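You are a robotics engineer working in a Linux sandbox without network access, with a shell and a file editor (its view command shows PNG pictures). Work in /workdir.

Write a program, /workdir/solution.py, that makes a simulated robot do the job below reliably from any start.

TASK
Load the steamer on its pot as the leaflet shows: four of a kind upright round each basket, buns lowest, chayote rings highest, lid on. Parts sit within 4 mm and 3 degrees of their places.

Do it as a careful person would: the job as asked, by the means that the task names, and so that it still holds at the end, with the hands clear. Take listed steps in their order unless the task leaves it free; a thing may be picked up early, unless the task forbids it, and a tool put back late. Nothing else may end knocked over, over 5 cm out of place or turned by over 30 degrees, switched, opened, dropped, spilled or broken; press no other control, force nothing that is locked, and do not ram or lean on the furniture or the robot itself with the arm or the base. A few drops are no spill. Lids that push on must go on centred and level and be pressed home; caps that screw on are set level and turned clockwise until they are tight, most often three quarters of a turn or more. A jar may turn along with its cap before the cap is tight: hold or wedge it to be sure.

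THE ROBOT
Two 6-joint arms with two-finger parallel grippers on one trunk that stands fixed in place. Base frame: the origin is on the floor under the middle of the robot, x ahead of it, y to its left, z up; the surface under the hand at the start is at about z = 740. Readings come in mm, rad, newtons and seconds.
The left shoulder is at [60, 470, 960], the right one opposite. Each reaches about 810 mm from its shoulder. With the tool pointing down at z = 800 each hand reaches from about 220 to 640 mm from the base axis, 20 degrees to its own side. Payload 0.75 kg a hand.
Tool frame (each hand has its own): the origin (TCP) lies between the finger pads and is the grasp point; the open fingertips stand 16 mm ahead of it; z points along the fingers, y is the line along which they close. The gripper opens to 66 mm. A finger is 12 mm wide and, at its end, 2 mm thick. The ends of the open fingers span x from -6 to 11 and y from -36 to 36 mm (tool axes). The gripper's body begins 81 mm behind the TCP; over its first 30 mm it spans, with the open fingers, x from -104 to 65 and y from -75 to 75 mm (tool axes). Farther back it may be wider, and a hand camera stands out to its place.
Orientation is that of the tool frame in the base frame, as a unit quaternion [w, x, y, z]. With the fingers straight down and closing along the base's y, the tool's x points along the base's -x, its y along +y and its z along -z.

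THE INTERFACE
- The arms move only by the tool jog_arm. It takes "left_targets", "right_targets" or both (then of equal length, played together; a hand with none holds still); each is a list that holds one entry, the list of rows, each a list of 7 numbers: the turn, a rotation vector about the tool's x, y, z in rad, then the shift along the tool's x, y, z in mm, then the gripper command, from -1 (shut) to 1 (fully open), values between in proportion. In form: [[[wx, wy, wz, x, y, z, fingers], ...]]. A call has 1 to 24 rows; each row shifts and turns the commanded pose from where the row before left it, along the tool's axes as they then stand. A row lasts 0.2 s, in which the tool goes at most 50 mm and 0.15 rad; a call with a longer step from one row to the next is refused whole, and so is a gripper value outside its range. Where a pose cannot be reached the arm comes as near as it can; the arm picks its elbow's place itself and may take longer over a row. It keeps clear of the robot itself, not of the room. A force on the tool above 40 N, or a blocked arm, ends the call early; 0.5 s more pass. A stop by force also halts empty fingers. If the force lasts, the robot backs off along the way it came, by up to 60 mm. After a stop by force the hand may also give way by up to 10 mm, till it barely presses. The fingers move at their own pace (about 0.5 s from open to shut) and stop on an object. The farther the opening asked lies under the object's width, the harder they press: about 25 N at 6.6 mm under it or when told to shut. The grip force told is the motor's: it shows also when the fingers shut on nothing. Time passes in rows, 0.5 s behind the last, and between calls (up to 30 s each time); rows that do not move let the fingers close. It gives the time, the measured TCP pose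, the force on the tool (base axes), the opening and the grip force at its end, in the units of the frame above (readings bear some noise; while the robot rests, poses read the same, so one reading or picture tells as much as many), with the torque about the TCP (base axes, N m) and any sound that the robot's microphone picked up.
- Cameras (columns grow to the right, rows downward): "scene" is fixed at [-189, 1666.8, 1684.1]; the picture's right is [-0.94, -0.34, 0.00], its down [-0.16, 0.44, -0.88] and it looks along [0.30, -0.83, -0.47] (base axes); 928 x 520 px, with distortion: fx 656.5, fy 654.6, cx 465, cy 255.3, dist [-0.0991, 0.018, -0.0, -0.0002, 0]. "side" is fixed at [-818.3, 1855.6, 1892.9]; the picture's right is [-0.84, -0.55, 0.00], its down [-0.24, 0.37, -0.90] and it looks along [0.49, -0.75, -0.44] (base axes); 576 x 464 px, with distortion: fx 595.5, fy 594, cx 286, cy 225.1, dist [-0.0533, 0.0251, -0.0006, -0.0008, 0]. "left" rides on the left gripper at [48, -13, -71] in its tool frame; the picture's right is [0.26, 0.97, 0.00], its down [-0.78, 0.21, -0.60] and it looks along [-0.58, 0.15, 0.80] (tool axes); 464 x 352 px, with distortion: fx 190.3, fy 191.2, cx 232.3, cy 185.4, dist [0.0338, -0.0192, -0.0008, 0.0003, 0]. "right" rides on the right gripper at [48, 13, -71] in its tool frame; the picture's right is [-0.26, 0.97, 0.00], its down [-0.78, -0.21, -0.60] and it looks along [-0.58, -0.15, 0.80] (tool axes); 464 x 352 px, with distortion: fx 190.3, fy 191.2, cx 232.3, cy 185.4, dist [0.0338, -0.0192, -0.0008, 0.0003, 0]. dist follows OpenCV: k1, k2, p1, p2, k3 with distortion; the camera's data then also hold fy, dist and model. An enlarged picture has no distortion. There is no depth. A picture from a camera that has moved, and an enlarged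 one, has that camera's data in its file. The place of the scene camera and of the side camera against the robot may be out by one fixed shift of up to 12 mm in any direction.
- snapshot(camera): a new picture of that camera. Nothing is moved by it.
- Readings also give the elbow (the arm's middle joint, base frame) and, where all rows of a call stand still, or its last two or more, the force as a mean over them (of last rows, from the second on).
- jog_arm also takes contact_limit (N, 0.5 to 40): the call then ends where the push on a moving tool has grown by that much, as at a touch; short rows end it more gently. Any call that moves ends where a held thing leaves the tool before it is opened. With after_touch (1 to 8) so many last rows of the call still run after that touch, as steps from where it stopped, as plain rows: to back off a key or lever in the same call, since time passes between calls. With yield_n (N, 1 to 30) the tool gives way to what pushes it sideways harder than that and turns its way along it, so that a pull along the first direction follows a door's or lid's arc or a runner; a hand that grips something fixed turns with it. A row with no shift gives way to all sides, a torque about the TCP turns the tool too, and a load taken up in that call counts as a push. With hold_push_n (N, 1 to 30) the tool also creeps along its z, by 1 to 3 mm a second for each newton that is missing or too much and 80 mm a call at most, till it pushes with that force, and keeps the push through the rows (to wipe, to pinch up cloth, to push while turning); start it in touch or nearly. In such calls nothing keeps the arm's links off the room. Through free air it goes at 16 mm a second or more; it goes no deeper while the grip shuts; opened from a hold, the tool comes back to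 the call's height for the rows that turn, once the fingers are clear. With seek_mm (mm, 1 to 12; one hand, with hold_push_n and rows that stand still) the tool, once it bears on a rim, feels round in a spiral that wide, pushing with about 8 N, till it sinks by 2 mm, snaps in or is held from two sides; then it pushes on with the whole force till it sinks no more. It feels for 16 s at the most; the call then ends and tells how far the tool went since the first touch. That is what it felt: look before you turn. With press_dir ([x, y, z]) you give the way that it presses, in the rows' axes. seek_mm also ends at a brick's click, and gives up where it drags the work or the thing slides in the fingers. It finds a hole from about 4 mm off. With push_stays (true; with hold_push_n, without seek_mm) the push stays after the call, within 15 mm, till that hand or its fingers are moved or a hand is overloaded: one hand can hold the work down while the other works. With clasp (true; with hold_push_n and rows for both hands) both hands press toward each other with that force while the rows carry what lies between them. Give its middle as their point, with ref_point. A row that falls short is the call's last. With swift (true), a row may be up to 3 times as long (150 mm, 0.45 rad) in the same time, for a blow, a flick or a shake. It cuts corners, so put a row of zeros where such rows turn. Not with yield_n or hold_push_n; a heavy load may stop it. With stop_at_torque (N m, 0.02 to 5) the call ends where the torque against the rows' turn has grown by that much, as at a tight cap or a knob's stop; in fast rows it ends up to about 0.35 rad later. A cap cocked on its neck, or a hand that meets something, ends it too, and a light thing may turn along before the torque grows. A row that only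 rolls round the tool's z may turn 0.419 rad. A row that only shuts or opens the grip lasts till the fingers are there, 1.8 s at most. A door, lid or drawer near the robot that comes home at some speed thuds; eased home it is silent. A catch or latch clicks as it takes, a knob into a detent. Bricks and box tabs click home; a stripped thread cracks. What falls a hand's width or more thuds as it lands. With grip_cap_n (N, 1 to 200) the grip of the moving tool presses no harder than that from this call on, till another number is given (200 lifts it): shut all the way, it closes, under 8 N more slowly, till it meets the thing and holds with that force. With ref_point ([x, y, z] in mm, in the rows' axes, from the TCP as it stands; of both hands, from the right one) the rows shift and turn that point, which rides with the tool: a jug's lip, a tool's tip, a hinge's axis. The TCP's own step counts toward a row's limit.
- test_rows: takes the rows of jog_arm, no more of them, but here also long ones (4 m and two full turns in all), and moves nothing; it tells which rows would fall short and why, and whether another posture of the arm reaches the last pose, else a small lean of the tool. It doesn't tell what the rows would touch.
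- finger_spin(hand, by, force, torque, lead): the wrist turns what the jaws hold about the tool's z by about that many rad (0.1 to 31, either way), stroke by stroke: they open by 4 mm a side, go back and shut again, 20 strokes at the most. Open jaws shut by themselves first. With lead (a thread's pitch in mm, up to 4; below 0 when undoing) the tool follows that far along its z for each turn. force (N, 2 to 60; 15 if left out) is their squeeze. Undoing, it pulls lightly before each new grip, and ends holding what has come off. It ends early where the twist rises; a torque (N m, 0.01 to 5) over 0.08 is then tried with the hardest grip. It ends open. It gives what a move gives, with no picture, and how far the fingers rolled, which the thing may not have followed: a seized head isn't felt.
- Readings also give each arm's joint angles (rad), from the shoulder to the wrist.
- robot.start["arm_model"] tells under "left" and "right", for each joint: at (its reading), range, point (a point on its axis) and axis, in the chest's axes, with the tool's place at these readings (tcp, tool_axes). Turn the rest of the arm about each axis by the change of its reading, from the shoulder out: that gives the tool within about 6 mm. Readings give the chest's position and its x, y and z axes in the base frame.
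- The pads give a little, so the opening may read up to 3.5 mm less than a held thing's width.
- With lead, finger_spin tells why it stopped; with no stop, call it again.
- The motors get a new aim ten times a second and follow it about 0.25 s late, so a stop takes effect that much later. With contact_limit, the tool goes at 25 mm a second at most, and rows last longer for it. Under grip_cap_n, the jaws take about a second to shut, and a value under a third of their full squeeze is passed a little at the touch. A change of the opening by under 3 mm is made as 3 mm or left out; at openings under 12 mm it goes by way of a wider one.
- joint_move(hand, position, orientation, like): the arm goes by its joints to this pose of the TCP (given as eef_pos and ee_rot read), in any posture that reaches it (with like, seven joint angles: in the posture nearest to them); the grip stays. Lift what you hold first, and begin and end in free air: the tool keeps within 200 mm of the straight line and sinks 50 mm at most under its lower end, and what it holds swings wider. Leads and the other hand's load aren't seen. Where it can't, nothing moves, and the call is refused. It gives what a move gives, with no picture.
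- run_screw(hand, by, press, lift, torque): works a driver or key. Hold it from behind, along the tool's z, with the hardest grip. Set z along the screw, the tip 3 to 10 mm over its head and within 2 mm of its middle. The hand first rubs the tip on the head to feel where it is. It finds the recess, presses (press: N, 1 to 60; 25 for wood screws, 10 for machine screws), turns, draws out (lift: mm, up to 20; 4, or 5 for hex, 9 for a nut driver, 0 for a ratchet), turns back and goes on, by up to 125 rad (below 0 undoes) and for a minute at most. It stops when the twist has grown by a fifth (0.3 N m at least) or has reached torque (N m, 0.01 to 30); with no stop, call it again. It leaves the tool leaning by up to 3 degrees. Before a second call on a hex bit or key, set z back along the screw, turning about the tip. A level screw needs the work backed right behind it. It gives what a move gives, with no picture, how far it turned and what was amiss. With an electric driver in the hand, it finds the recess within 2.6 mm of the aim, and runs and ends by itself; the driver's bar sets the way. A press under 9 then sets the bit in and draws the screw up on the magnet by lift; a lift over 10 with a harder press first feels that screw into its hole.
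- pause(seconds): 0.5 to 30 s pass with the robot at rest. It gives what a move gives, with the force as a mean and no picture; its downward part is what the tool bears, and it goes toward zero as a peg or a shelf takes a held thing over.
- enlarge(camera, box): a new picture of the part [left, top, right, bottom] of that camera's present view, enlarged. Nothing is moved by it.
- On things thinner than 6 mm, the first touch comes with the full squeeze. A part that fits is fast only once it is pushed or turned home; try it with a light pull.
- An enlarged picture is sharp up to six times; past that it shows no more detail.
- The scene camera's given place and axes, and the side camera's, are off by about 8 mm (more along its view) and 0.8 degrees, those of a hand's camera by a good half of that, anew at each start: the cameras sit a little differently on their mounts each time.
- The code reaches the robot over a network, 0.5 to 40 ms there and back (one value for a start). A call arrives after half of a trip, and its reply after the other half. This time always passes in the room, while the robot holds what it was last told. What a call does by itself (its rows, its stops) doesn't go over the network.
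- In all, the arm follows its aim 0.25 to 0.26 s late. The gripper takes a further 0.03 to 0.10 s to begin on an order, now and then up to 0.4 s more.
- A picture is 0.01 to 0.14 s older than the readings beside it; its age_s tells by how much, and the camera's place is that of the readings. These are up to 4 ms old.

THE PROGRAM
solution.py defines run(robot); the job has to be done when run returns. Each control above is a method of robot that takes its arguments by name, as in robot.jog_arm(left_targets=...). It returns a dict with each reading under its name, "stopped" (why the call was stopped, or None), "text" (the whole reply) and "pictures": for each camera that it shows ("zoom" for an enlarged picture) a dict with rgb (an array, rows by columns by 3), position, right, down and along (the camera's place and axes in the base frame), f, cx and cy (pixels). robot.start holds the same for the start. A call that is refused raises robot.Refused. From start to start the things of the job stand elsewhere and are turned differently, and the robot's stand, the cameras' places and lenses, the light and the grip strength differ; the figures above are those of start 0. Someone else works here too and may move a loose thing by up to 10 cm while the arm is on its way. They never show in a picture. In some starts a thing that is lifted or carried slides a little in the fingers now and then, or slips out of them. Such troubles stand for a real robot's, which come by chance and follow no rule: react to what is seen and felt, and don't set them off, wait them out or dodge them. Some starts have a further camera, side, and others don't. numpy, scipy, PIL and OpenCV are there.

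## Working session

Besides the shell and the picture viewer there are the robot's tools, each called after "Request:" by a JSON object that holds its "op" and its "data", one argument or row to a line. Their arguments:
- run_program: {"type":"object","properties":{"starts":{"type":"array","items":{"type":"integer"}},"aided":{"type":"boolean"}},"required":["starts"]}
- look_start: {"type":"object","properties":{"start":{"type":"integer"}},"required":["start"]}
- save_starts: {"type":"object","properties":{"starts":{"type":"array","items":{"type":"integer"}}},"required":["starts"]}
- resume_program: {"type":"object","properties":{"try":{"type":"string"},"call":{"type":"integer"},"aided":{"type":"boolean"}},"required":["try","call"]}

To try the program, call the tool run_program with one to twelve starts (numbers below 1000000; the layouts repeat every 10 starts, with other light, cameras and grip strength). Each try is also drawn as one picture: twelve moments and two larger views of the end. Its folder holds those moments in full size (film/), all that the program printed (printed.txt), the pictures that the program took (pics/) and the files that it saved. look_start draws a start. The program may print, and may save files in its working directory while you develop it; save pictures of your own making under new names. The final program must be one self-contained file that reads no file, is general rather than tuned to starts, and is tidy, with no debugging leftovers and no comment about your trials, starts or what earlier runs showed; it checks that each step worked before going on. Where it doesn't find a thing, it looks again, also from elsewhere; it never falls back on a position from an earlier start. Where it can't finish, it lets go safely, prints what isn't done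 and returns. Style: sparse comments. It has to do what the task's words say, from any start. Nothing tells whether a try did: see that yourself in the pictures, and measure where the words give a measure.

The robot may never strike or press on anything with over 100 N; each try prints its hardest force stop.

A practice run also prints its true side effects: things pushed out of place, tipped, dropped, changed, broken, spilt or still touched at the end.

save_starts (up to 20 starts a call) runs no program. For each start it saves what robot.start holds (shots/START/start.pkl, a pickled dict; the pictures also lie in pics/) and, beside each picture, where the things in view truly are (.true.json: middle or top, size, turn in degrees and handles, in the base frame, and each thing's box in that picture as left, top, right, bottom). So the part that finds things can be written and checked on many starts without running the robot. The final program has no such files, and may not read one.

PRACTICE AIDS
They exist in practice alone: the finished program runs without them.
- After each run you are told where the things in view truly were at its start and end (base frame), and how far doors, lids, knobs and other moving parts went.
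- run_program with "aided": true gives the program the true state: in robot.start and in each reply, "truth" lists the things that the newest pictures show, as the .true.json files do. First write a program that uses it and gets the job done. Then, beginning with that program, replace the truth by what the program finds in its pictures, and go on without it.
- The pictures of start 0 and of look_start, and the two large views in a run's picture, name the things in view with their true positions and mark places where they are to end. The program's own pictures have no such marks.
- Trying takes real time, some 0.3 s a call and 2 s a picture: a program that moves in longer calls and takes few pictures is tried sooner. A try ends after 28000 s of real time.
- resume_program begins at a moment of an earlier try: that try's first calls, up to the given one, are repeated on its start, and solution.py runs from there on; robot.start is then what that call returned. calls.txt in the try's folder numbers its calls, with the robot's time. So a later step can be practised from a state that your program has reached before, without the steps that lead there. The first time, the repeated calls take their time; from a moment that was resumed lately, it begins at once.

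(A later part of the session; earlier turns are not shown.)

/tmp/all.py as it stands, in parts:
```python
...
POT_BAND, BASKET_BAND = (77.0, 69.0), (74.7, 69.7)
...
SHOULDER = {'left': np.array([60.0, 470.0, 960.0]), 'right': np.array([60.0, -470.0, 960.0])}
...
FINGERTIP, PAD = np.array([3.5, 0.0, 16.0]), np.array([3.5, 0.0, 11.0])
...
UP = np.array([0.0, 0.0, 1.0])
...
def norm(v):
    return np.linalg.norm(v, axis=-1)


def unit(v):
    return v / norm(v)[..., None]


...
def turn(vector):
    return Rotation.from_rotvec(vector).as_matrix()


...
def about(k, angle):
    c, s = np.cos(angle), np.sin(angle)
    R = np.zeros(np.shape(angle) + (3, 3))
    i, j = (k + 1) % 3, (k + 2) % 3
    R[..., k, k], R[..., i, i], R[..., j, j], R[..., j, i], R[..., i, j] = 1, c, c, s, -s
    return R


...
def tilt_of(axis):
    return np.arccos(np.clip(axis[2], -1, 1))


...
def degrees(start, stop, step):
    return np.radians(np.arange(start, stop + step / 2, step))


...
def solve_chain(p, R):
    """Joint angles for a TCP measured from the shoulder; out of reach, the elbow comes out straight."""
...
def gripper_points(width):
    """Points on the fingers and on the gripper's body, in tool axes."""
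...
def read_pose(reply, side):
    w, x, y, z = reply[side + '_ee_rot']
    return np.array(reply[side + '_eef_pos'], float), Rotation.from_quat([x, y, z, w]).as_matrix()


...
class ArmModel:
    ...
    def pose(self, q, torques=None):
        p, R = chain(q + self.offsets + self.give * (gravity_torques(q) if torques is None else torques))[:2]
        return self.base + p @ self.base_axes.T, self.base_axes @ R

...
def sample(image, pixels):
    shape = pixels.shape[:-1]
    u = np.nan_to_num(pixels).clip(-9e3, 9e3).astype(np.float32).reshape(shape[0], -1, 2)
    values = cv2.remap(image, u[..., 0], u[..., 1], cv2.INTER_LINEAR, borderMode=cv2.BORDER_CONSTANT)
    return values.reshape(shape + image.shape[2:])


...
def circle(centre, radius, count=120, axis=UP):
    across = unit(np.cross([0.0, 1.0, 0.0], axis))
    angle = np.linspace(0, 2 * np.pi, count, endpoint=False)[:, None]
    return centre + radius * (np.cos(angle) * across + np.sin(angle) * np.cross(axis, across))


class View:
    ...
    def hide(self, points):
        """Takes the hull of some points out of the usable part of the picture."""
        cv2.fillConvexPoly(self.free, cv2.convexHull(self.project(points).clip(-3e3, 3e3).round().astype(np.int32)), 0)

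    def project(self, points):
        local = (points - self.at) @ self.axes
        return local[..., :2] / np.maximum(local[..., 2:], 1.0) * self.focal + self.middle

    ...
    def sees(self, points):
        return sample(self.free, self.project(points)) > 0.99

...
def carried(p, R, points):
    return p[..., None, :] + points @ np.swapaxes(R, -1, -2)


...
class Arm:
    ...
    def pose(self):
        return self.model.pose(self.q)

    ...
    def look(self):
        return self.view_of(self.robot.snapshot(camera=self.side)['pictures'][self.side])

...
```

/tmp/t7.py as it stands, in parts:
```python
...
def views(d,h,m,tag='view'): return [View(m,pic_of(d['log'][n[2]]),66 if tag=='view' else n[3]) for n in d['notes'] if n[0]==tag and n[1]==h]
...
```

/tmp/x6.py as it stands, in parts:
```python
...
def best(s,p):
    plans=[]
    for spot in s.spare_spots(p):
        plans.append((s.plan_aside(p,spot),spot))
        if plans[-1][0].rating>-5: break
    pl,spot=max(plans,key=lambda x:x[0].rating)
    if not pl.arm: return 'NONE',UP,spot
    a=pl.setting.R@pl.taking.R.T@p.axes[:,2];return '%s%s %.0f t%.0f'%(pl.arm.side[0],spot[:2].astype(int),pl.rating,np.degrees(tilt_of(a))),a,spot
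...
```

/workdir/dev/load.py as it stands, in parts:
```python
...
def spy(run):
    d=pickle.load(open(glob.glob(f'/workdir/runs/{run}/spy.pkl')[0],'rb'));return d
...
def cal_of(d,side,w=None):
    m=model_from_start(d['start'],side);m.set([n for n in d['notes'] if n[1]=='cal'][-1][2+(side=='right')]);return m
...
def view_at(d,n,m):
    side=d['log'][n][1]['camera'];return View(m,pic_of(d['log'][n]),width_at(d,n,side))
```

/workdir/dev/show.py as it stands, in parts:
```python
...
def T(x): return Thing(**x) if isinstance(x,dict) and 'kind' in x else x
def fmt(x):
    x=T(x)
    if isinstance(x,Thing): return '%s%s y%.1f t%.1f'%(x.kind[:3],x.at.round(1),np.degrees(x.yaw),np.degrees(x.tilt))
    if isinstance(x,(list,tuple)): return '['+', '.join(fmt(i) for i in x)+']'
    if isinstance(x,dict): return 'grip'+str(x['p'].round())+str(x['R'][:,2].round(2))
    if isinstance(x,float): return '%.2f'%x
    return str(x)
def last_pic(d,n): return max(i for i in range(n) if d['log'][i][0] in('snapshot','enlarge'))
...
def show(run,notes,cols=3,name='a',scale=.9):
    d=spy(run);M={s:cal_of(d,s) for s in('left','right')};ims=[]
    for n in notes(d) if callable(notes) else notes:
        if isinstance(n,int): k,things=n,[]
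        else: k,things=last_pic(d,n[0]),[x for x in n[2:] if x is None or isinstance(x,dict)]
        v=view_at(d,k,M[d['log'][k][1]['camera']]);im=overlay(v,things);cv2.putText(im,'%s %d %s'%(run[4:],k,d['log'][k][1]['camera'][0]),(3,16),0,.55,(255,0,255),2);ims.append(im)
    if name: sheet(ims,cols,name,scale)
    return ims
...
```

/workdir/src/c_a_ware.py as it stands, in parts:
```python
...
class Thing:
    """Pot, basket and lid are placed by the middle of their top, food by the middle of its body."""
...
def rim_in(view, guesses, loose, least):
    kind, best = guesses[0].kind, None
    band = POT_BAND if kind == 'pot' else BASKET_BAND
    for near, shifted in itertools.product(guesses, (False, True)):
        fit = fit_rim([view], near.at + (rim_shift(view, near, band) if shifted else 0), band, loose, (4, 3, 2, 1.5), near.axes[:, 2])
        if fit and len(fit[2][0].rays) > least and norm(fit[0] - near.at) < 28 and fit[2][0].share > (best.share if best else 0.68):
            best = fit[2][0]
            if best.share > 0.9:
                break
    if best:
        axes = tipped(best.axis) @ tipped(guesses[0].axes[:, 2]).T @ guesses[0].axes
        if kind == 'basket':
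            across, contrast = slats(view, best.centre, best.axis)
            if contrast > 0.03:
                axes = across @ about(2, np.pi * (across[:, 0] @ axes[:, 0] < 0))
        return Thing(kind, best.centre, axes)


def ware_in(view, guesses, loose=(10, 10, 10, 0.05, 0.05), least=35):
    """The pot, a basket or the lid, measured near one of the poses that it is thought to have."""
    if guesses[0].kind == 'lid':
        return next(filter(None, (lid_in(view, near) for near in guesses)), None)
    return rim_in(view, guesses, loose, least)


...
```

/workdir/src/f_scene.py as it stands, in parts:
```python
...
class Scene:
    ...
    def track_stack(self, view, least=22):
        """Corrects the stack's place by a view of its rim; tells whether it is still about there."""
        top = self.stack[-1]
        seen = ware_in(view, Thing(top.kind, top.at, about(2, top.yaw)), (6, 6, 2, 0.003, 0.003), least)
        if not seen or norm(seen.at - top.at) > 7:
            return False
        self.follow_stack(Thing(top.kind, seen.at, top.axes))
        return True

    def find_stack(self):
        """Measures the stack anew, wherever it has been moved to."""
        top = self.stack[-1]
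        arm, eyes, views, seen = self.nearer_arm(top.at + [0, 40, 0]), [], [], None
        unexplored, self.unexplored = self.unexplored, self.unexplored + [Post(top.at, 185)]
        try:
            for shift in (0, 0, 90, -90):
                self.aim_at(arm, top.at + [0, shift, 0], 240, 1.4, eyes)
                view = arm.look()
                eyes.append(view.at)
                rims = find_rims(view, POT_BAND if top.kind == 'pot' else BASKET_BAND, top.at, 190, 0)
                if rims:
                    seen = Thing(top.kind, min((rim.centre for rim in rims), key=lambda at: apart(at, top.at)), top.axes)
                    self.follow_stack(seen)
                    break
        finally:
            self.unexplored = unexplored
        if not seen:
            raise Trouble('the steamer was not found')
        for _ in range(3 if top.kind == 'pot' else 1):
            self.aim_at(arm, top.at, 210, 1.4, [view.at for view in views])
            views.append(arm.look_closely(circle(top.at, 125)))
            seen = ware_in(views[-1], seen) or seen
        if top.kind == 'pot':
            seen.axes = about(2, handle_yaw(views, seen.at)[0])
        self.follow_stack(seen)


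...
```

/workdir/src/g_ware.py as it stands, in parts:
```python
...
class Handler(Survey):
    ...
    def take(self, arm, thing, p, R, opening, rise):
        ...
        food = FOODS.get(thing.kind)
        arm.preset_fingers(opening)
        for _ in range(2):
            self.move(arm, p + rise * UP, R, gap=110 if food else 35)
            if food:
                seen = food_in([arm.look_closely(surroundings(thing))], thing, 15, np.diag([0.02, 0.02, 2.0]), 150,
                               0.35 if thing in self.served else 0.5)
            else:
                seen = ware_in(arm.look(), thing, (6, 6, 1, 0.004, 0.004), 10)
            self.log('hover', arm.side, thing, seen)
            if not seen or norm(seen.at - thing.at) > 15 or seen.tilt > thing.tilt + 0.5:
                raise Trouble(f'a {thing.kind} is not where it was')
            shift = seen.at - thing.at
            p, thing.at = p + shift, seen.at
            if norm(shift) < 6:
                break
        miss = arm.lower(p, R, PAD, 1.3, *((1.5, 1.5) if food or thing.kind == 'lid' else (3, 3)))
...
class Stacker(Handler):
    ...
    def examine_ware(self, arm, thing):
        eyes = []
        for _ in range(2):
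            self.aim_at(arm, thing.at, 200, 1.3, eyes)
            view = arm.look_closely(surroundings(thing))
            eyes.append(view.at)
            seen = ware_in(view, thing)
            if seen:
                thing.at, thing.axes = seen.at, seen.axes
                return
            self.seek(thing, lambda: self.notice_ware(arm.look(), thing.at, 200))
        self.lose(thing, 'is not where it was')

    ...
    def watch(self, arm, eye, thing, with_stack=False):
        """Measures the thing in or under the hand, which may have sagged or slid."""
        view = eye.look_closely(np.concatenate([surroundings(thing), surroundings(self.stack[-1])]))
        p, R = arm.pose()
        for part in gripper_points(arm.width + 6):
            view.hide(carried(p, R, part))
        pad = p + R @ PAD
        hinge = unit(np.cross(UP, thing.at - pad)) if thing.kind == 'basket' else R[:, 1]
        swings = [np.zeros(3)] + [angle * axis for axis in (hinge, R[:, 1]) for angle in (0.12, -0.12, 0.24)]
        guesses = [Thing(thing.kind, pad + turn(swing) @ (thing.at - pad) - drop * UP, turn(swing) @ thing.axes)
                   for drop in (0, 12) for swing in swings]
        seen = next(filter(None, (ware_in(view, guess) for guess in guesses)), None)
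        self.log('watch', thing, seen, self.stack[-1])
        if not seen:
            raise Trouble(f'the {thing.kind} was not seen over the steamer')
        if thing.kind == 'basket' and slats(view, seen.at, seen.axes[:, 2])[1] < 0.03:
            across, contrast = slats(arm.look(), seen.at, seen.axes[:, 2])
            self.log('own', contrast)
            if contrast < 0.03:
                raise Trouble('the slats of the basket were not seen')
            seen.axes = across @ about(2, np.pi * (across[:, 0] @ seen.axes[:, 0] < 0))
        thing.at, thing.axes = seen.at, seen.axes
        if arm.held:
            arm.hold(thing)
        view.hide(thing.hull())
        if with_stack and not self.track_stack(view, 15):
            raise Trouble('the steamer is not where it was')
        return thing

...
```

```bash
cd /workdir; cat src/c_b_food.py src/d_calib.py; cat dev/spy.py
```

```text
# ---------------------------------------------------------------- food

@dataclass
class Food:
    """Measures of one kind; profile holds (radius, height) pairs, and heights count from its middle."""
    profile: np.ndarray
    width: float
    grip: float
    rough: float
    topples: float
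    lies: float
    dot: float = 0.0

    @property
    def foot(self):
        return -self.profile[0, 1]

    def extent(self, rise):
        """How far the body reaches along directions with this part along its axis."""
        return (np.sqrt(1 - rise.clip(-1, 1)[..., None] ** 2) * self.profile[:, 0] + rise[..., None] * self.profile[:, 1]).max(-1)


FOODS = {
    'bun': Food(np.array([[9, -14.8], [14.3, -12.4], [16.8, -8.9], [17.3, -4], [16.7, 1], [14.5, 5.9], [4.5, 14.8]]),
                width=34.0, grip=-2.0, rough=1.6, topples=0.95, lies=2.3),
    'dumpling': Food(np.array([[11, -16], [14.2, -13], [15.8, 11], [4, 16]]),
                     width=30.0, grip=6.0, rough=2.3, topples=0.55, lies=1.57, dot=15.3),
    'chayote': Food(np.array([[15.3, -13.1], [16.9, -10.9], [17.1, 9.4], [2.5, 13.3]]),
                    width=33.0, grip=6.0, rough=1.9, topples=0.6, lies=1.57, dot=13.5),
}


def ramp(value, low, high):
    return np.clip((value - low) / (high - low), 0, 1)


def colour_maps(view, kind, pixels):
    """A map that is high on this kind of food, and one that is high on the filling."""
    red, yellow, rgb = sample(view.redness, pixels), sample(view.yellowness, pixels), sample(view.rgb, pixels)
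    if kind == 'bun':
        return 1.6 * np.log(rgb[..., 2] + 10) - ramp(np.abs(red) + yellow, 0.15, 0.45), 0 * red
    filling = ramp(red - yellow, 0.08, 0.18) * ramp(red, 0.08, 0.16)
    if kind == 'chayote':
        return ramp(-red, -0.04, 0.05) * ramp(yellow, 0.08, 0.2), filling
    return ramp(yellow - 1.8 * red, 0.12, 0.36) * ramp(red, -0.06, 0.0), filling


def spot_food(view, centre, half, front=0.0):
    """Rough places of the food in a level square, on a table that begins at x = front."""
    points, pixels, seen = view.plan_view(centre, half, 2.0)
    whole = cv2.filter2D(seen.astype(np.float32), -1, disc(0, 20, 2)) > 0.97
    whole &= points[..., 0] > front - 10
    seen &= view.on_plane(pixels, TABLE)[..., 0] > front + 4
    ring = np.round(circle(np.zeros(3), 16, 12)[:, :2]).astype(int)
    found = []
    for kind in FOODS:
        body, filling = colour_maps(view, kind, pixels)
        inside = cv2.filter2D(body, -1, disc(0, 12 if kind == 'bun' else 18, 2))
        around = np.sort([np.roll(np.where(seen, blur(body, 1.5), np.median(body[seen]) if seen.any() else 0), shift, (0, 1))
                          for shift in ring], 0)[-4]
        score = (inside - around) * whole
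        if kind == 'bun':
            colour = cv2.filter2D(sample(np.abs(view.redness) + np.abs(view.yellowness), pixels), -1, disc(0, 10, 2))
            score *= 0.45 * (colour < 0.24)
        else:
            score += 0.6 * np.minimum(cv2.filter2D(filling, -1, disc(0, 18, 2)), score.clip(0))
        found += [(score[i, j], Thing(kind, points[i, j], np.eye(3))) for i, j in peaks(score, 0.25, 13)]
    found.sort(key=lambda pair: -pair[0])
    return [thing for k, (_, thing) in enumerate(found) if all(norm(thing.at - other.at) > 24 for _, other in found[:k])]


@dataclass
class Outline:
    """What one view shows of a piece of food: rays to its edge, filling and dot, and the axis of its pleats."""
    view: View
    middle: np.ndarray
    rays: np.ndarray
    tried: int
    filling: np.ndarray = None
    dot: np.ndarray = None
    pleats: np.ndarray = None


def all_directions(count):
    k = np.arange(count)
    z = 1 - 2 * k / (count - 1)
    return heading(2.39996 * k) * np.sqrt(1 - z * z)[:, None] + z[:, None] * UP


def pleat_axis(shade, flat, usable):
    """The axis, in the picture's frame, of which the creases on a bun are meridians."""
    down, right = np.gradient(blur(shade, 1.3))
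    (yy, xy), (_, xx) = np.gradient(down), np.gradient(right)
    bend = xx - yy + 2j * xy
    depth = (xx + yy + np.abs(bend)) / 2
    crease = (depth > 0.25) & (norm(flat) < 13.5) & usable
    weights, across = np.minimum(depth, np.abs(bend)).clip(0, 1.5)[crease], heading(np.angle(bend[crease]) / 2)
    normals = np.c_[flat[crease], np.sqrt(15 ** 2 - norm(flat[crease]) ** 2)] / 15
    across = unit(across - (across * normals).sum(1, keepdims=True) * normals)
    axes = all_directions(800)
    rise = axes @ normals.T
    score = ((np.exp(-(axes @ across.T) ** 2 / (1.03 - rise ** 2) / 0.06) - 0.17) * weights * ramp(rise, -0.1, 0.5)).sum(1)
    return axes[score.argmax()] if score.max() > 100 else None


def outline(view, kind, near, reach):
    step, half = 0.4, 28.0 + reach
    frame, grain = tipped(unit(view.at - near)), (near - view.at) @ view.axes[:, 2] / view.focal[0]
    offsets = np.arange(-half, half + step / 2, step)
    flat = np.stack(np.meshgrid(offsets, offsets), -1)
    pixels = view.project(near + flat @ frame[:, :2].T)
    free, rgb = sample(view.free, pixels), sample(view.rgb, pixels)
    body, filling = colour_maps(view, kind, pixels)
    if kind != 'bun':
        body = np.maximum(body, cv2.dilate(filling, np.uint8(disc(0, step * round(1 + 5 * np.clip(grain, 0, 2)), step) > 0)))
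        body = cv2.morphologyEx(body, cv2.MORPH_CLOSE, np.uint8(disc(0, 3.2, step) > 0))
    inside = cv2.filter2D(np.where(free > 0.99, body, body.mean()), -1, disc(0, 17, step))
    slopes = np.dstack(np.gradient(blur(body, 1.5))[::-1]) * (blur(free, 2) > 0.98)[..., None]
    slopes /= norm(slopes)[..., None] + 0.03
    band = disc(14.5, 20, step)
    outward = unit(np.dstack(np.mgrid[:len(band), :len(band)][::-1]) - (len(band) - 1) / 2 + 1e-6)
    inside = 0.3 * inside - 3 * sum(cv2.filter2D(slopes[..., k].astype(np.float32), -1, band * outward[..., k]) for k in (0, 1))
    middle = flat.reshape(-1, 2)[np.where(norm(flat) <= reach, inside - 2e-4 * norm(flat) ** 2, -np.inf).argmax()]
    if kind != 'bun':
        white = max(np.percentile(view.rgb[..., 1], 99.7), 215)
        glare = ramp(rgb[..., 1] / white, 0.86, 0.95) * ramp(rgb[..., 1] - rgb[..., 0], -14, -4)
        body = np.max([body, glare, ramp(rgb.min(-1) / white, 0.78, 0.9)], 0)

    def ray(spot):
        return unit(near + spot @ frame[:, :2].T - view.at)

    radii, ways = np.arange(8.0, 27.0, step / 2), heading(degrees(0, 354, 6))[:, :2]
    spokes = middle + ways[:, None] * radii[:, None]
    falls = -gaussian_filter1d(sample(blur(body, 0.8), (spokes + half) / step), 2, axis=1, order=1) * 5
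    best = (falls.clip(0, 0.5) * (1 + 0.04 * radii) + 0.2 * falls).argmax(1)
    rows, open_view = np.arange(len(best)), sample(free, (spokes + half) / step) > 0.99
    in_sight = open_view[:, radii < 19].all(1)
    good = in_sight & open_view[rows, np.minimum(best + 4, len(radii) - 1)] & (falls[rows, best] > 0.15)
    bleed = (0.4 if kind == 'bun' else 0.8) * grain
    found = Outline(view, ray(middle), ray((spokes[rows, best] - bleed * ways)[good]), in_sight.sum())
    filling = filling * (norm(flat - middle) < 21) * (free > 0.99)
    area = filling.sum() * step ** 2
    if kind == 'bun':
        axis = pleat_axis(rgb[..., 2], flat - middle, free > 0.99)
        found.pleats = None if axis is None else frame @ axis
    elif area > 25:
        centre = np.tensordot(filling, flat) / filling.sum()
        found.filling = ray(centre)
        warmth = np.log((rgb[..., 0] + 10) / (rgb[..., 2] + 10))
        ring = np.sort([np.roll(blur(warmth, 1.5), shift, (0, 1)) for shift in circle(np.zeros(3), 11, 8)[:, :2].round().astype(int)], 0)
        score = (blur(warmth, 3) - ring[-2]) * (norm(flat - centre) < 7)
        if area > 130 and score.max() > 0.08:
            weights = (score - score.max() / 2).clip(0) * (norm(flat - flat.reshape(-1, 2)[score.argmax()]) < 4)
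            found.dot = ray(np.tensordot(weights, flat) / weights.sum())
    return found


def fit_food(outlines, near, firm, sure):
    """The pose that best explains the outlines, and the share of their edge that it fits.

    The rows of firm weigh the shift from the piece near, and sure the turn away from its axis.
    """
    kind, axis = near.kind, near.axes[:, 2]
    food, fans, eyes, spots = FOODS[kind], [], [], []
    for seen in outlines:
        outward = unit(seen.rays * (seen.rays @ seen.middle)[:, None] - seen.middle)
        swing = degrees(-48, 48, 8)[:, None]
        fans.append(outward[:, None] * np.cos(swing) + np.cross(seen.rays, outward)[:, None] * np.sin(swing))
        eyes.append(np.tile(seen.view.at, (len(seen.rays), 1)))
        for ray, height, weight in ((seen.filling, food.dot - 4.5, 0.7), (seen.dot, food.dot, 3.0)):
            if ray is not None:
                spots += [(normal, normal @ seen.view.at, height, weight) for normal in tipped(ray)[:, :2].T]
    fans = np.concatenate(fans)
    if len(fans) < 12:
        return None, 0.0
    levels = (fans * np.concatenate(eyes)[:, None]).sum(-1)
    fixed = [(row / norm(row), row @ near.at / norm(row), 0, norm(row)) for row in firm]
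    normals, offsets, heights, weights = (np.array(column) for column in zip(*spots, *fixed))
    soft = np.arange(len(weights)) < len(spots)
    axes, centre = np.vstack([axis, all_directions(160)]), near.at
    for spread in (0.15, 0.05, 0.017, 0.0):
        reaches = levels - food.extent(np.einsum('ai,rki->ark', axes, fans))
        goals = offsets - heights * (axes @ normals.T)
        centres = np.tile(centre, (len(axes), 1))
        for scale in (4, 2, 1, 1):
            gaps = reaches - np.einsum('ai,rki->ark', centres, fans)
            rows = np.concatenate([fans[np.arange(len(fans)), gaps.argmax(-1)], np.tile(normals, (len(axes), 1, 1))], 1)
            misses = np.c_[gaps.max(-1), goals - centres @ normals.T]
            scales = np.r_[np.full(len(fans), scale), np.where(soft, 3 * scale / weights, 1e3)]
            trust = np.r_[np.ones(len(fans)), weights ** 2] / (1 + (misses / scales) ** 2)
            weighted = np.swapaxes(rows * trust[..., None], 1, 2)
            centres = centres + np.linalg.solve(weighted @ rows, weighted @ misses[..., None])[..., 0]
        costs = (np.r_[np.ones(len(fans)), weights ** 2] * scales ** 2 * np.log1p((misses / scales) ** 2)).sum(1)
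        costs += np.minimum(sure * (1 - axes @ axis), sure / 10)
        for seen in outlines:
            facing = -axes @ seen.middle
            if seen.pleats is not None:
                costs += 200 * np.minimum(1 - axes @ seen.pleats, 0.3)
            elif seen.filling is not None:
                costs += 40 * ramp(-facing, 0.2, 0.5)
            else:
                costs += (15 if kind == 'bun' else 40) * ramp(facing, 0.1, 0.5)
        best = costs.argmin()
        centre, top = centres[best], axes[best]
        axes = unit(top + spread * np.stack(grid(*[np.arange(-2, 3)] * 2), -1) @ tipped(top)[:, :2].T)
    share = (np.abs(misses[best, :len(fans)]) < food.rough).sum() / sum(seen.tried for seen in outlines)
    return Thing(kind, centre, tipped(top)), share


def food_in(views, near, reach, firm=np.diag([0.02, 0.02, 0.8]), sure=30, least=0.62):
    """A piece of food, measured within reach of where it is thought to be."""
    piece, share = fit_food([outline(view, near.kind, near.at, reach) for view in views], near, firm, sure)
    return piece if share > least else None


def kind_of(view, piece):
    """What a measured piece is, by its colour; overexposed yellow looks green and does not count."""
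    flat = square(17, 1.0).reshape(-1, 2)
    points = piece.at + flat[norm(flat) < 17] @ tipped(unit(view.at - piece.at))[:, :2].T
    pixels = view.project(points[view.sees(points)])
    red, yellow, rgb = (sample(image, pixels) for image in (view.redness, view.yellowness, view.rgb))
    if ((red < -0.1) & (yellow > 0.3) & (rgb[:, 1] < 240)).mean() > 0.015:
        return 'chayote'
    return 'dumpling' if (red + yellow > 0.3).mean() > 0.35 else 'bun'


# ---------------------------------------------------------------- calibration

@dataclass(eq=False)
class Mark:
    """A thing that stands still and is seen in several views."""
    kind: str
    at: np.ndarray
    loose: tuple
    sightings: list = field(default_factory=list)


def enter_sighting(marks, kind, sighting, loose, gate):
    known = [mark for mark in marks if mark.kind == kind and norm(mark.at - sighting.centre) < gate]
    if not known:
        marks.append(Mark(kind, sighting.centre, loose))
    min(known or marks[-1:], key=lambda mark: norm(mark.at - sighting.centre)).sightings.append(sighting)


def finger_edges(views):
    """Finds the fingertips' outline, which alone stays sharp in the mean of several views."""
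    view = views[0]
    corners = (FINGER_OUTLINE + [0, view.width / 2, 0]) * np.array([[[1, -1, 1]], [[1, 1, 1]]])
    sides = np.repeat(np.diff(corners, axis=1), 4, 1)
    points = np.repeat(corners[:, :3], 4, 1) + np.tile([0.2, 0.4, 0.6, 0.8], 3)[:, None] * sides
    ways = unit(sides) * np.array([-1, 1])[:, None, None]
    pixels, further = (view.project(view.tcp + p @ view.tool.T) for p in (points, points + ways))
    slopes = np.dstack(np.gradient(blur(np.mean([v.rgb.mean(2) for v in views], 0), 0.7))[::-1])
    shifts, steps = np.stack(grid(*[np.arange(-12, 12.1, 0.5)] * 2), -1), np.arange(-3, 3.01, 0.1)
    found = []
    for edge, normals in zip(pixels, unit(further - pixels)[..., ::-1] * [-1, 1]):
        rises = (sample(slopes, edge + shifts[:, None]) * normals).sum(-1)
        edge = edge + shifts[np.sqrt(rises.clip(0)).sum(1).argmax()]
        rises = (sample(slopes, edge[:, None] + steps[:, None] * normals[:, None]) * normals[:, None]).sum(-1)
        rises = (rises - rises.max(1, keepdims=True) / 2).clip(0) + 1e-9
        found.append(edge + ((rises * steps).sum(1) / rises.sum(1))[:, None] * normals)
    return points, ways, unit(view.local_rays(np.array(found)))


def adjust(model, marks, fingers=None):
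    """Fits the arm's errors and the marks' places to all sightings; gives the errors' covariance."""
    marks = [mark for mark in marks if mark.sightings]
    pairs = [(i, sighting) for i, mark in enumerate(marks) for sighting in mark.sightings]
    q = np.array([sighting.view.q for _, sighting in pairs])
    torques = gravity_torques(q)
    thinned = [slice(None, None, max(len(sighting.rays) // 30, 1)) for _, sighting in pairs]
    rays = np.concatenate([s.rays[part] for (_, s), part in zip(pairs, thinned)])
    weights = np.concatenate([s.weights[part] for (_, s), part in zip(pairs, thinned)])
    which = np.concatenate([np.full(len(s.rays[part]), k) for k, ((_, s), part) in enumerate(zip(pairs, thinned))])
    owner = np.array([i for i, _ in pairs])[which]
    radius = np.array([s.radius for _, s in pairs])[which]
    rim, count = radius > 0, len(model.SPREAD)
    places, loose = np.array([mark.at for mark in marks]), np.array([mark.loose for mark in marks], float)

    def misses(x):
        model.set(x[:count])
        at, axes = model.camera(q, torques)
        ways, offsets = apply(axes[which], rays), (places + x[count:].reshape(-1, 3) * loose)[owner] - at[which]
        flat = ways[rim] * (offsets[rim, 2] / ways[rim, 2])[:, None] - offsets[rim]
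        parts = [(norm(flat) - radius[rim]) * weights[rim] / 0.5,
                 (np.cross(unit(ways[~rim]), offsets[~rim]) * weights[~rim, None]).ravel()]
        if fingers:
            planes = unit(np.cross(fingers[0] - model.camera_at, fingers[1]))
            parts.append((fingers[2] @ model.camera_axes.T * planes).sum(-1).ravel() * 500)
        return np.concatenate(parts)

    x = np.r_[model.errors, np.zeros(places.size)]
    for scale in (30.0, 8.0, 3.0, 1.5, 1.5):
        miss = misses(x)
        slopes = np.stack([(misses(x + step) - miss) / 1e-3 for step in 1e-3 * np.eye(len(x))], 1)
        trust = 1 / (1 + (miss / scale) ** 2)
        normal = slopes.T @ (slopes * trust[:, None]) + np.eye(len(x))
        x = x - np.linalg.solve(normal, slopes.T @ (trust * miss) + x)
    miss = misses(x)
    for mark, place, move in zip(marks, places, x[count:].reshape(-1, 3) * loose):
        mark.at = place + move
    return np.linalg.inv(normal)[:count, :count]


def uncertainty(model, covariance, q):
    """Standard errors of the camera's aim and of the TCP's height in a posture."""
    errors, slopes = model.errors, []
    p, R = model.pose(q)
    for step in 1e-3 * np.eye(len(errors)):
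        model.set(errors + step)
        moved, turned = model.pose(q)
        slopes.append(np.r_[turn_vector(turned @ R.T)[:2], (moved - p)[2]] / 1e-3)
    model.set(errors)
    variances = np.diag(np.array(slopes).T @ covariance @ np.array(slopes))
    return np.sqrt(variances[:2].sum()), np.sqrt(variances[2])


import pickle as _pk, time as _tm
np.set_printoptions(precision=1, suppress=True, linewidth=200)
def plain(x):
    if isinstance(x, (list, tuple)): return type(x)(plain(i) for i in x)
    if isinstance(x, dict): return {k: plain(v) for k, v in x.items()}
    if isinstance(x, (Thing, Grip)): return dict(x.__dict__)
    return x
class Spy:
    def __init__(s, robot):
        s.r = robot; s.start = robot.start; s.Refused = robot.Refused; s.log = []; s.notes = []; s.truth = {}; s.t = 0
    def __getattr__(s, name):
        f = getattr(s.r, name)
        def call(**k):
            try: r = f(**k)
            except s.r.Refused as e:
                print('REFUSED', name, e); s.log.append((name, k, str(e))); raise
            keep = {a: b for a, b in r.items() if a not in ('text', 'pictures')}
            keep['pictures'] = {c: {**p, 'rgb': cv2.imencode('.png', p['rgb'])[1]} for c, p in r.get('pictures', {}).items()}
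            if r.get('stopped'): keep['text'] = r['text']
            s.t = r.get('t', s.t); s.log.append((name, k, keep)); s.last = r
            return r
        return call
    def save(s):
        s.notes = plain(s.notes)
        _pk.dump(dict(start={k: v for k, v in s.start.items() if k != 'text'}, log=s.log, notes=s.notes), open('spy.pkl', 'wb'))

def log(self, *a):
    import copy
    self.robot.notes.append((len(self.robot.log), *copy.deepcopy(a)))
    if a[0] == 'T': print(*a)
Scene.log = log
go = run

def run(robot):
    import traceback
    robot = Spy(robot)
    try: go(robot)
    except Exception as e:
        open('trace.txt', 'w').write(traceback.format_exc()); print('EXC', repr(e), [f'{f.name}:{f.lineno}' for f in traceback.extract_tb(e.__traceback__)][-4:])
    finally: robot.save()
```

```bash
cd /workdir; cat /tmp/x12.py; echo ------; cat /tmp/x14.py; echo -----; cat dev/show.py; echo ----; cat dev/ev.py; echo ---; cat dev/cook.py; ls runs | tail -30
```

```text
exec(open('/workdir/dev/show.py').read().split("if __name__")[0])
_f=fit_rim;got=[]
def fit_rim(*a,**k):
    r=_f(*a,**k);got.append((round(r[2][0].share,2),len(r[2][0].rays)) if r else (0,0));return r
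for run in sorted(glob.glob('/workdir/runs/020_*')+glob.glob('/workdir/runs/017_*')):
    run=run.split('/')[-1];d=spy(run);M={s:cal_of(d,s) for s in('left','right')};out={'watch':[],'hover':[]}
    for n in d['notes']:
        if n[1] in('watch','hover'):
            near,old=[T(x) for x in (n[2:4] if n[1]=='watch' else n[3:5])]
            if near.kind!='basket': continue
            k=last_pic(d,n[0]);got.clear()
            if n[1]=='watch' and d['log'][k][1]['camera']=='left': k-=1
            v=view_at(d,k,M[d['log'][k][1]['camera']])
            if n[1]=='watch':
                r=[e[2] for e in d['log'][:k] if isinstance(e[2],dict) and 'left_eef_pos' in e[2]][-1];p,R=read_pose(r,'left');p,R=M['left'].pose(solve_chain(p-SHOULDER['left'],R))
                for part in gripper_points(r['left_gripper_width']+6): v.hide(carried(p,R,part))
                pad=p+R@PAD;hinge=unit(np.cross(UP,near.at-pad))
                swings = [np.zeros(3)] + [angle * axis for axis in (hinge, R[:, 1]) for angle in (0.12, -0.12, 0.24)]
                G=[Thing('basket', pad + turn(swing) @ (near.at - pad) - drop * UP, turn(swing) @ near.axes) for swing in swings for drop in (0, 5, 12)]
            s=ware_in(v,G) if n[1]=='watch' else ware_in(v,[near],(6,6,1,.004,.004),10)
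            b=max(got);dd=norm(s.at-old.at) if s and old else -1
            if b[0]<.85 or dd>1 or dd<0: out[n[1]].append('@%d:%.2f/%d'%(n[0],*b)+(' d%.1f'%dd if dd>=0 else ' new' if s else ' NONE'))
    print(run,'W',*out['watch'],'H',*out['hover'])
------
exec(open('/workdir/dev/show.py').read().split("if __name__")[0])
_f=fit_rim;got=[]
def fit_rim(*a,**k):
    r=_f(*a,**k);got.append(r);return r
ims=[]
for run,k0 in [('017_start2',543),('017_start6',474),('020_start6',472),('020_start7',86),('020_start7',107),('020_start7',345)]:
    d=spy(run);M={s:cal_of(d,s) for s in('left','right')}
    n=[n for n in d['notes'] if n[0]==k0 and n[1]=='watch'][0];near,old=T(n[2]),T(n[3]);k=last_pic(d,n[0]);v=view_at(d,k,M['right']);got.clear()
    r=[e[2] for e in d['log'][:k] if isinstance(e[2],dict) and 'left_eef_pos' in e[2]][-1];p,R=read_pose(r,'left');p,R=M['left'].pose(solve_chain(p-SHOULDER['left'],R))
    for part in gripper_points(r['left_gripper_width']+6): v.hide(carried(p,R,part))
    pad=p+R@PAD;hinge=unit(np.cross(UP,near.at-pad))
    swings = [np.zeros(3)] + [angle * axis for axis in (hinge, R[:, 1]) for angle in (0.12, -0.12, 0.24)]
    G=[Thing('basket', pad + turn(swing) @ (near.at - pad) - drop * UP, turn(swing) @ near.axes) for swing in swings for drop in (0, 5, 12)]
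    s=ware_in(v,G)
    im=(v.rgb*(.6+.4*v.free[...,None])).clip(0,255).astype(np.uint8)
    for t,col in ((old or near,(255,0,0)),(s,(0,0,255))):
        if t: dots(im,v.project(circle(t.at,72.2,120,t.axes[:,2])),col,1)
    ims.append(im);seen=[]
    print(run,k0,'old',fmt(old),'new',fmt(s))
    for g in sorted([g for g in got if g],key=lambda g:-g[2][0].share):
        if g[2][0].share>.66 and all(norm(g[0]-x)>1.5 for x in seen): seen.append(g[0]);print('    ',g[0].round(1),'t%.1f'%np.degrees(tilt_of(g[1])),'%.2f'%g[2][0].share,len(g[2][0].rays),'%.0f'%g[2][0].weights.sum())
sheet(ims,3,'a',.93)
-----
exec(open('/workdir/dev/load.py').read())
def T(x): return Thing(**x) if isinstance(x,dict) and 'kind' in x else x
def fmt(x):
    x=T(x)
    if isinstance(x,Thing): return '%s%s y%.1f t%.1f'%(x.kind[:3],x.at.round(1),np.degrees(x.yaw),np.degrees(x.tilt))
    if isinstance(x,(list,tuple)): return '['+', '.join(fmt(i) for i in x)+']'
    if isinstance(x,dict): return 'grip'+str(x['p'].round())+str(x['R'][:,2].round(2))
    if isinstance(x,float): return '%.2f'%x
    return str(x)
def last_pic(d,n): return max(i for i in range(n) if d['log'][i][0] in('snapshot','enlarge'))
def overlay(v,things):
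    im=v.rgb.clip(0,255).astype(np.uint8).copy()
    for t,col in zip(things,[(255,0,0),(0,255,0),(0,0,255),(255,255,0)]):
        t=T(t)
        if not isinstance(t,Thing): continue
        if t.kind in FOODS:
            P=np.concatenate([circle(t.at+z*t.axes[:,2],r,40,t.axes[:,2]) for r,z in FOODS[t.kind].profile]);cv2.polylines(im,[cv2.convexHull(v.project(P).round().astype(np.int32))],True,col,1);dots(im,v.project(t.at+14*t.axes[:,2]),col,2)
        else: dots(im,v.project(circle(t.at,72,120,t.axes[:,2])),col,1)
    return im
def show(run,notes,cols=3,name='a',scale=.9):
    d=spy(run);M={s:cal_of(d,s) for s in('left','right')};ims=[]
    for n in notes(d) if callable(notes) else notes:
        if isinstance(n,int): k,things=n,[]
        else: k,things=last_pic(d,n[0]),[x for x in n[2:] if x is None or isinstance(x,dict)]
        v=view_at(d,k,M[d['log'][k][1]['camera']]);im=overlay(v,things);cv2.putText(im,'%s %d %s'%(run[4:],k,d['log'][k][1]['camera'][0]),(3,16),0,.55,(255,0,255),2);ims.append(im)
    if name: sheet(ims,cols,name,scale)
    return ims
def notes(run,a=0,b=1e9,skip=('cal','world')):
    for n in spy(run)['notes']:
        if a<=n[0]<=b and n[1] not in skip: print(n[0],*[fmt(x) for x in n[1:]])
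if __name__=='__main__' and len(sys.argv)>1: notes(sys.argv[1],*[int(x) for x in sys.argv[2:4]])
----
exec(open('/workdir/dev/show.py').read().split("if __name__")[0])
def truths(d):
    for n,(name,k,r) in enumerate(d['log']):
        if isinstance(r,dict) and r.get('truth'): yield n,(r['truth']['things'] if isinstance(r['truth'],dict) else r['truth'])
def final(d):
    st={};pot=None
    for n,tt in truths(d):
        pot=next((t for t in tt if 'pot' in t['name']),pot)
        if not pot: continue
        for t in tt:
            c=np.array(t['centre'],float);off=c-pot['centre']
            if 'pot' in t['name'] or norm(off[:2])>60: continue
            if 'basket' in t['name'] or 'lid' in t['name']:
                if min(abs(c[2]-z) for z in(830,878,926,970))<2: st['B%d'%round((c[2]-782)/48)]=(off[:2],wrap(t['yaw']-pot['yaw'],90))
            elif min(abs(c[2]-z) for z in(829,878,923))<2:
                S=37*heading(np.radians(pot['yaw'])+degrees(45,315,90))[:,:2];i=norm(S-off[:2]).argmin();st['F%d%d'%(round((c[2]-782)/48),i)]=(off[:2]-S[i],0)
    return st
if __name__=='__main__':
  for run in sorted(sum([glob.glob('/workdir/runs/'+a) for a in sys.argv[1:]],[])):
    run=run.split('/')[-1];d=spy(run);st=final(d);bel={};off=np.zeros(2);lv=0;last={}
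    for i,n in enumerate(d['notes']):
        last[n[1]]=n
        if n[1]=='done' and not (i+1<len(d['notes']) and d['notes'][i+1][1]=='T'):
            lv+=1;w=last['watch'];off=off+(w[3]['at']-w[4]['at'])[:2];bel['B%d'%lv]=(off,n[5])
    print(run,' | '.join('%s true %s %+.0f bel %s %+.1f'%(k,st[k][0].astype(int) if k in st else '?',st[k][1] if k in st else 0,bel[k][0].round(1),bel[k][1]) for k in bel))
    print('      food',*['%.1f'%norm(v[0]) for k,v in sorted(st.items()) if k[0]=='F'])
---
exec(open('/workdir/dev/show.py').read().split("if __name__")[0])
class Done(Exception): pass
def cook(run,level=1):
    f='/tmp/cook_%s.pkl'%run;d=spy(run);w=[n for n in d['notes'] if n[1]=='world'][0]
    class Rb: start=d['start']
    s=Cook(Rb);s.log=lambda *a:print(*[fmt(x) for x in a])
    for a in s.arms: a.model=cal_of(d,a.side)
    s.stack=[T(x) for x in w[2]];s.loose=[T(x) for x in w[3]];s.unexplored=[]
    s.leaflet=Post(at_height(s.stack[0].at+[330,0,0],1000),150)
    if not os.path.exists(f):
        vs=[view_at(d,n,(s.left if d['log'][n][1]['camera']=='left' else s.right).model) for n in range(1,w[0]) if d['log'][n][0]=='snapshot']
        s.map_table(vs);pickle.dump((s.ground,s.room,s.front),open(f,'wb'))
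    s.ground,s.room,s.front=pickle.load(open(f,'rb'))
    for i in range(level): s.stack.append(Thing('basket',s.stack[-1].at+48*UP,s.stack[0].axes))
    return s
014_start2
014_start5
014_start8
015_start0
015_start1
015_start4
015_start9
016_start4
017_start0
017_start1
017_start2
017_start3
017_start4
017_start5
017_start6
017_start7
017_start8
017_start9
018_start0
019_start0
020_start0
020_start1
020_start2
020_start3
020_start4
020_start5
020_start6
020_start7
020_start8
020_start9
```

```bash
cd /workdir; python3 - <<'E'
import re
p='src/c_a_ware.py';s=open(p).read()
s=s.replace("fit[2][0].share > (best.share if best else 0.68):\n            best = fit[2][0]\n            if best.share > 0.9:","fit[2][0].share > (best.share + 0.07 if best else 0.68):\n            best = fit[2][0]\n            if best.share > 0.88:")
open(p,'w').write(s)
p='src/f_scene.py';s=open(p).read()
s=s.replace("ware_in(view, Thing(top.kind, top.at, about(2, top.yaw)), (6","ware_in(view, [Thing(top.kind, top.at, about(2, top.yaw))], (6")
s=s.replace("ware_in(views[-1], seen) or seen","ware_in(views[-1], [seen]) or seen")
open(p,'w').write(s)
p='src/g_ware.py';s=open(p).read()
s=s.replace("ware_in(arm.look(), thing, (6","ware_in(arm.look(), [thing], (6")
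s=s.replace("seen = ware_in(view, thing)\n","seen = ware_in(view, [thing])\n")
s=s.replace("""                   for drop in (0, 12) for swing in swings]
        seen = next(filter(None, (ware_in(view, guess) for guess in guesses)), None)""","""                   for swing in swings for drop in (0, 5, 12)]
        seen = ware_in(view, guesses)""")
open(p,'w').write(s)
E
cat dev/load.py; dev/build.sh spy; time python3 /tmp/x12.py
```

```text
import glob,pickle,time,sys,json,os
def _src(upto='z'):
    return ''.join(open(f).read() for f in sorted(glob.glob('/workdir/src/?_*.py')) if os.path.basename(f)[0]<=upto)
exec(compile(_src(),'/tmp/all.py','exec'));open('/tmp/all.py','w').write(_src())
np.set_printoptions(precision=2,suppress=True,linewidth=200)
def sheet(ims,cols=4,name='a',scale=1):
    ims=[np.clip(i,0,255).astype(np.uint8) for i in ims];ims=[i if i.ndim==3 else np.dstack([i]*3) for i in ims]
    H=max(i.shape[0] for i in ims);W=max(i.shape[1] for i in ims)
    ims=[np.pad(i,((0,H-i.shape[0]),(0,W-i.shape[1]),(0,0))) for i in ims]
    while len(ims)%cols: ims.append(ims[0]*0)
    im=np.vstack([np.hstack(ims[i:i+cols]) for i in range(0,len(ims),cols)])
    if scale!=1: im=cv2.resize(im,None,fx=scale,fy=scale,interpolation=cv2.INTER_AREA if scale<1 else cv2.INTER_CUBIC)
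    cv2.imwrite(f'/workdir/v/{name}.png',im[...,::-1])
def dots(im,u,col=(0,255,0),r=0,k=1):
    for p in np.reshape(u,(-1,2)):
        if np.abs(p).max()<5000: cv2.circle(im,(int(round((p[0]+.5)*k-.5)),int(round((p[1]+.5)*k-.5))),r,col,-1)
def start_of(s): return pickle.load(open(f'/workdir/shots/{s}/start.pkl','rb'))
def truth_of(s):
    th={}
    for f in glob.glob(f'/workdir/shots/{s}/pics/*.true.json'):
        for t in json.load(open(f))['things']: th[(t['name'],tuple(t['centre']))]=t
    return list(th.values())
def spy(run):
    d=pickle.load(open(glob.glob(f'/workdir/runs/{run}/spy.pkl')[0],'rb'));return d
def pic_of(entry):
    p=list(entry[2]['pictures'].values())[0];return {**p,'rgb':cv2.imdecode(p['rgb'],1)}
def aims_of(d,side):
    out=[];p=R=None
    for n,(name,k,r) in enumerate(d['log']):
        if name=='joint_move' and k['hand']==side:
            w,x,y,z=k['orientation'];p=np.array(k['position']);R=Rotation.from_quat([x,y,z,w]).as_matrix();A=[solve_chain(p-SHOULDER[side],R)]
        elif name=='jog_arm' and side+'_targets' in k:
            A=[]
            for row in k[side+'_targets'][0]:
                p=p+R@row[3:6];R=R@turn(row[:3]);A.append(solve_chain(p-SHOULDER[side],R))
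        elif name=='pause' and p is not None: A=[solve_chain(p-SHOULDER[side],R)]
        else: continue
        pp,RR=read_pose(r,side);out.append((n,np.array(A),solve_chain(pp-SHOULDER[side],RR),r))
    return out

def model_from_start(start,side):
    m=ArmModel(side,start);View(m,start['pictures'][side],66).balance_white();return m
class Replay:
    """Feeds a logged try back to the program; raises End where the log is used up or the calls differ."""
    class Refused(Exception): pass
    class End(BaseException): pass
    def __init__(s,run): s.d=spy(run);s.start=s.d['start'];s.n=0;s.notes=[];s.t=0
    @property
    def log(s): return range(s.n)
    def __getattr__(s,name):
        def call(**k):
            if s.n>=len(s.d['log']) or s.d['log'][s.n][0]!=name: raise Replay.End(f'{s.n} {name}')
            r=s.d['log'][s.n][2];s.n+=1
            if isinstance(r,str): raise s.Refused(r)
            return {**r,'pictures':{c:{**p,'rgb':cv2.imdecode(p['rgb'],1)} for c,p in r['pictures'].items()}}
        return call
def pics(d,side=None): return [(n,pic_of(e)) for n,e in enumerate(d['log']) if e[0] in('snapshot','enlarge') and side in(None,e[1]['camera'])]
def cal_of(d,side,w=None):
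    m=model_from_start(d['start'],side);m.set([n for n in d['notes'] if n[1]=='cal'][-1][2+(side=='right')]);return m
def width_at(d,n,side):
    return [e[2][side+'_gripper_width'] for e in d['log'][:n] if isinstance(e[2],dict) and side+'_gripper_width' in e[2]][-1]
def view_at(d,n,m):
    side=d['log'][n][1]['camera'];return View(m,pic_of(d['log'][n]),width_at(d,n,side))
2276 solution.py
017_start0 W @544:0.83/71 d0.0 H
017_start1 W @666:0.82/98 d0.0 H
017_start2 W @292:0.82/99 d0.0 @509:0.84/81 d0.4 @543:0.78/93 d4.2 H @300:0.91/64 new @308:0.84/61 d0.1
017_start3 W @95:0.82/85 d0.0 H @75:0.40/10 NONE
017_start4 W @81:0.84/81 d0.0 H
017_start5 W H
017_start6 W H @97:0.79/31 new
017_start7 W H
017_start8 W @549:0.84/76 d0.0 H @78:1.00/16 new @85:0.88/35 new
017_start9 W H @78:1.00/14 new
020_start0 W @522:0.84/80 d0.0 H
020_start1 W @119:0.92/111 d10.0 @177:0.92/11 NONE H @93:0.82/33 new @126:0.53/20 NONE @135:0.58/21 NONE @144:0.59/27 NONE @156:0.56/20 NONE @164:0.59/10 NONE
020_start2 W @322:0.82/98 d0.0 @334:0.84/81 d0.0 @572:0.78/93 d0.2 H
020_start3 W @99:0.84/101 d0.0 H
020_start4 W @83:0.84/81 d0.0 @575:0.77/92 d0.2 H
020_start5 W @295:0.80/78 d0.0 @527:0.76/74 d0.0 @529:0.83/87 d0.0 @537:0.83/89 d0.0 @543:0.83/100 d0.0 H
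020_start6 W @467:0.84/75 d0.2 @472:0.91/84 d1.6 @476:0.84/75 d0.0 H @96:0.79/31 d1.1
020_start7 W @86:0.72/18 NONE @107:0.79/11 NONE @345:0.80/20 NONE H @359:0.54/32 NONE
020_start8 W H @78:1.00/16 d5.6
020_start9 W H @78:1.00/16 new
real	2m27.415s
user	2m57.284s
sys	0m2.875s
```

```bash
cd /workdir; cat > /tmp/y1.py <<'E'
exec(open('/workdir/dev/show.py').read().split("if __name__")[0])
_f=fit_rim;got=[]
def fit_rim(*a,**k):
    r=_f(*a,**k);got.append(r);return r
def sc(view,at,axis,band=BASKET_BAND):
    rings=[circle(at,r,120,axis) for r in (band[0]+2,np.mean(band),band[1]-2)]
    outside, top, inside = (sample(view.rgb, view.project(ring)) for ring in rings)
    seen = view.sees(rings[0]) & view.sees(rings[2])
    edges = np.sqrt(np.minimum(norm(top - outside), 70) * np.minimum(norm(top - inside) + 10, 70))
    return (edges*seen).sum()/(seen.sum()+10),(np.minimum(norm(top-outside),70)*seen).sum()/(seen.sum()+10)
for run,k0 in [('017_start2',543),('017_start6',474),('020_start6',472),('020_start1',119),('020_start2',572),('020_start5',527),('020_start4',575),('020_start5',295)]:
    d=spy(run);M={s:cal_of(d,s) for s in('left','right')}
    n=[n for n in d['notes'] if n[0]==k0 and n[1]=='watch'][0];near,old=T(n[2]),T(n[3]);k=last_pic(d,n[0]);k-=d['log'][k][1]['camera']=='left';v=view_at(d,k,M['right']);got.clear()
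    r=[e[2] for e in d['log'][:k] if isinstance(e[2],dict) and 'left_eef_pos' in e[2]][-1];p,R=read_pose(r,'left');p,R=M['left'].pose(solve_chain(p-SHOULDER['left'],R))
    for part in gripper_points(r['left_gripper_width']+6): v.hide(carried(p,R,part))
    pad=p+R@PAD;hinge=unit(np.cross(UP,near.at-pad))
    swings = [np.zeros(3)] + [angle * axis for axis in (hinge, R[:, 1]) for angle in (0.12, -0.12, 0.24)]
    G=[Thing('basket', pad + turn(swing) @ (near.at - pad) - drop * UP, turn(swing) @ near.axes) for swing in swings for drop in (0, 5, 12)]
    for g in G: ware_in(v,[g])
    seen=[]
    print(run,k0,'near',fmt(near),'old',fmt(old))
    for i,g in enumerate(got):
        if g and g[2][0].share>.66 and all(norm(g[0]-x)>1.0 for x in seen): seen.append(g[0]);print('   ',i,g[0].round(1),'t%.1f'%np.degrees(tilt_of(g[1])),'%.2f'%g[2][0].share,len(g[2][0].rays),'%.0f'%g[2][0].weights.sum(),'%.1f %.1f'%sc(v,g[0],g[1]))
E
python3 /tmp/y1.py
```

```text
017_start2 543 near bas[510.4  88.4 957.3] y72.8 t2.8 old bas[509.6  90.  954.1] y72.8 t0.1
    0 [509.6  90.  954.2] t0.1 0.70 84 78 53.8 55.4
    38 [510.2  92.2 950.6] t1.7 0.78 93 77 47.7 46.0
017_start6 474 near bas[507.8 -44.7 970.3] y-90.3 t2.6 old bas[507.7 -44.4 971.3] y-89.4 t3.2
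    0 [507.5 -44.7 971.9] t3.4 0.83 72 61 54.2 53.1
    27 [507.9 -44.  970.7] t2.9 0.78 68 59 54.0 52.6
    28 [509.3 -41.4 964.9] t2.2 0.70 64 52 40.1 42.0
    29 [508.9 -42.2 966.9] t1.8 0.86 78 61 45.3 49.8
020_start6 472 near bas[510.4 -44.3 966. ] y-90.5 t2.2 old bas[511.  -43.9 964.9] y-91.0 t1.8
    0 [511.  -43.9 964.9] t1.8 0.81 73 64 52.5 50.3
    13 [512.1 -48.1 977.8] t6.0 0.67 47 51 42.9 40.9
    16 [510.2 -46.  966.7] t2.0 0.70 62 49 51.0 48.6
    29 [511.4 -43.3 963.5] t1.4 0.91 84 66 49.1 49.0
020_start1 119 near bas[486.6  31.4 862.4] y-90.2 t2.0 old bas[487.   39.1 850.7] y-90.7 t2.3
    0 [485.2  32.3 857.8] t0.1 0.93 111 93 58.7 57.5
    3 [486.9  38.7 850.9] t2.3 0.76 91 65 55.1 59.8
020_start2 572 near bas[506.2  85.7 957. ] y73.0 t2.8 old bas[505.2  87.4 953.8] y73.0 t0.2
    0 [505.2  87.4 953.6] t0.1 0.74 89 83 54.5 55.9
    5 [511.5  91.2 946.3] t2.8 0.68 82 65 48.8 55.3
    38 [505.7  89.5 950.3] t1.7 0.73 88 75 47.9 46.0
020_start5 527 near bas[460.5  60.4 997.2] y6.9 t2.4 old bas[460.   62.3 988. ] y2.1 t4.1
    2 [460.   62.3 988. ] t4.1 0.73 70 67 52.5 51.7
    11 [460.5  62.9 987.2] t4.1 0.76 74 63 52.3 51.4
    24 [ 458.    54.8 1005.4] t12.9 0.68 48 51 41.4 38.9
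020_start4 575 near bas[480.7 124.5 957.1] y75.5 t2.6 old bas[480.7 126.  954.6] y75.4 t0.4
    0 [480.8 126.2 954.4] t0.4 0.74 89 76 57.0 59.4
020_start5 295 near bas[458.2  60.5 947.6] y6.6 t2.6 old bas[462.5  63.7 938. ] y7.1 t4.2
    0 [462.5  63.7 938. ] t4.2 0.77 75 64 48.5 47.9
```

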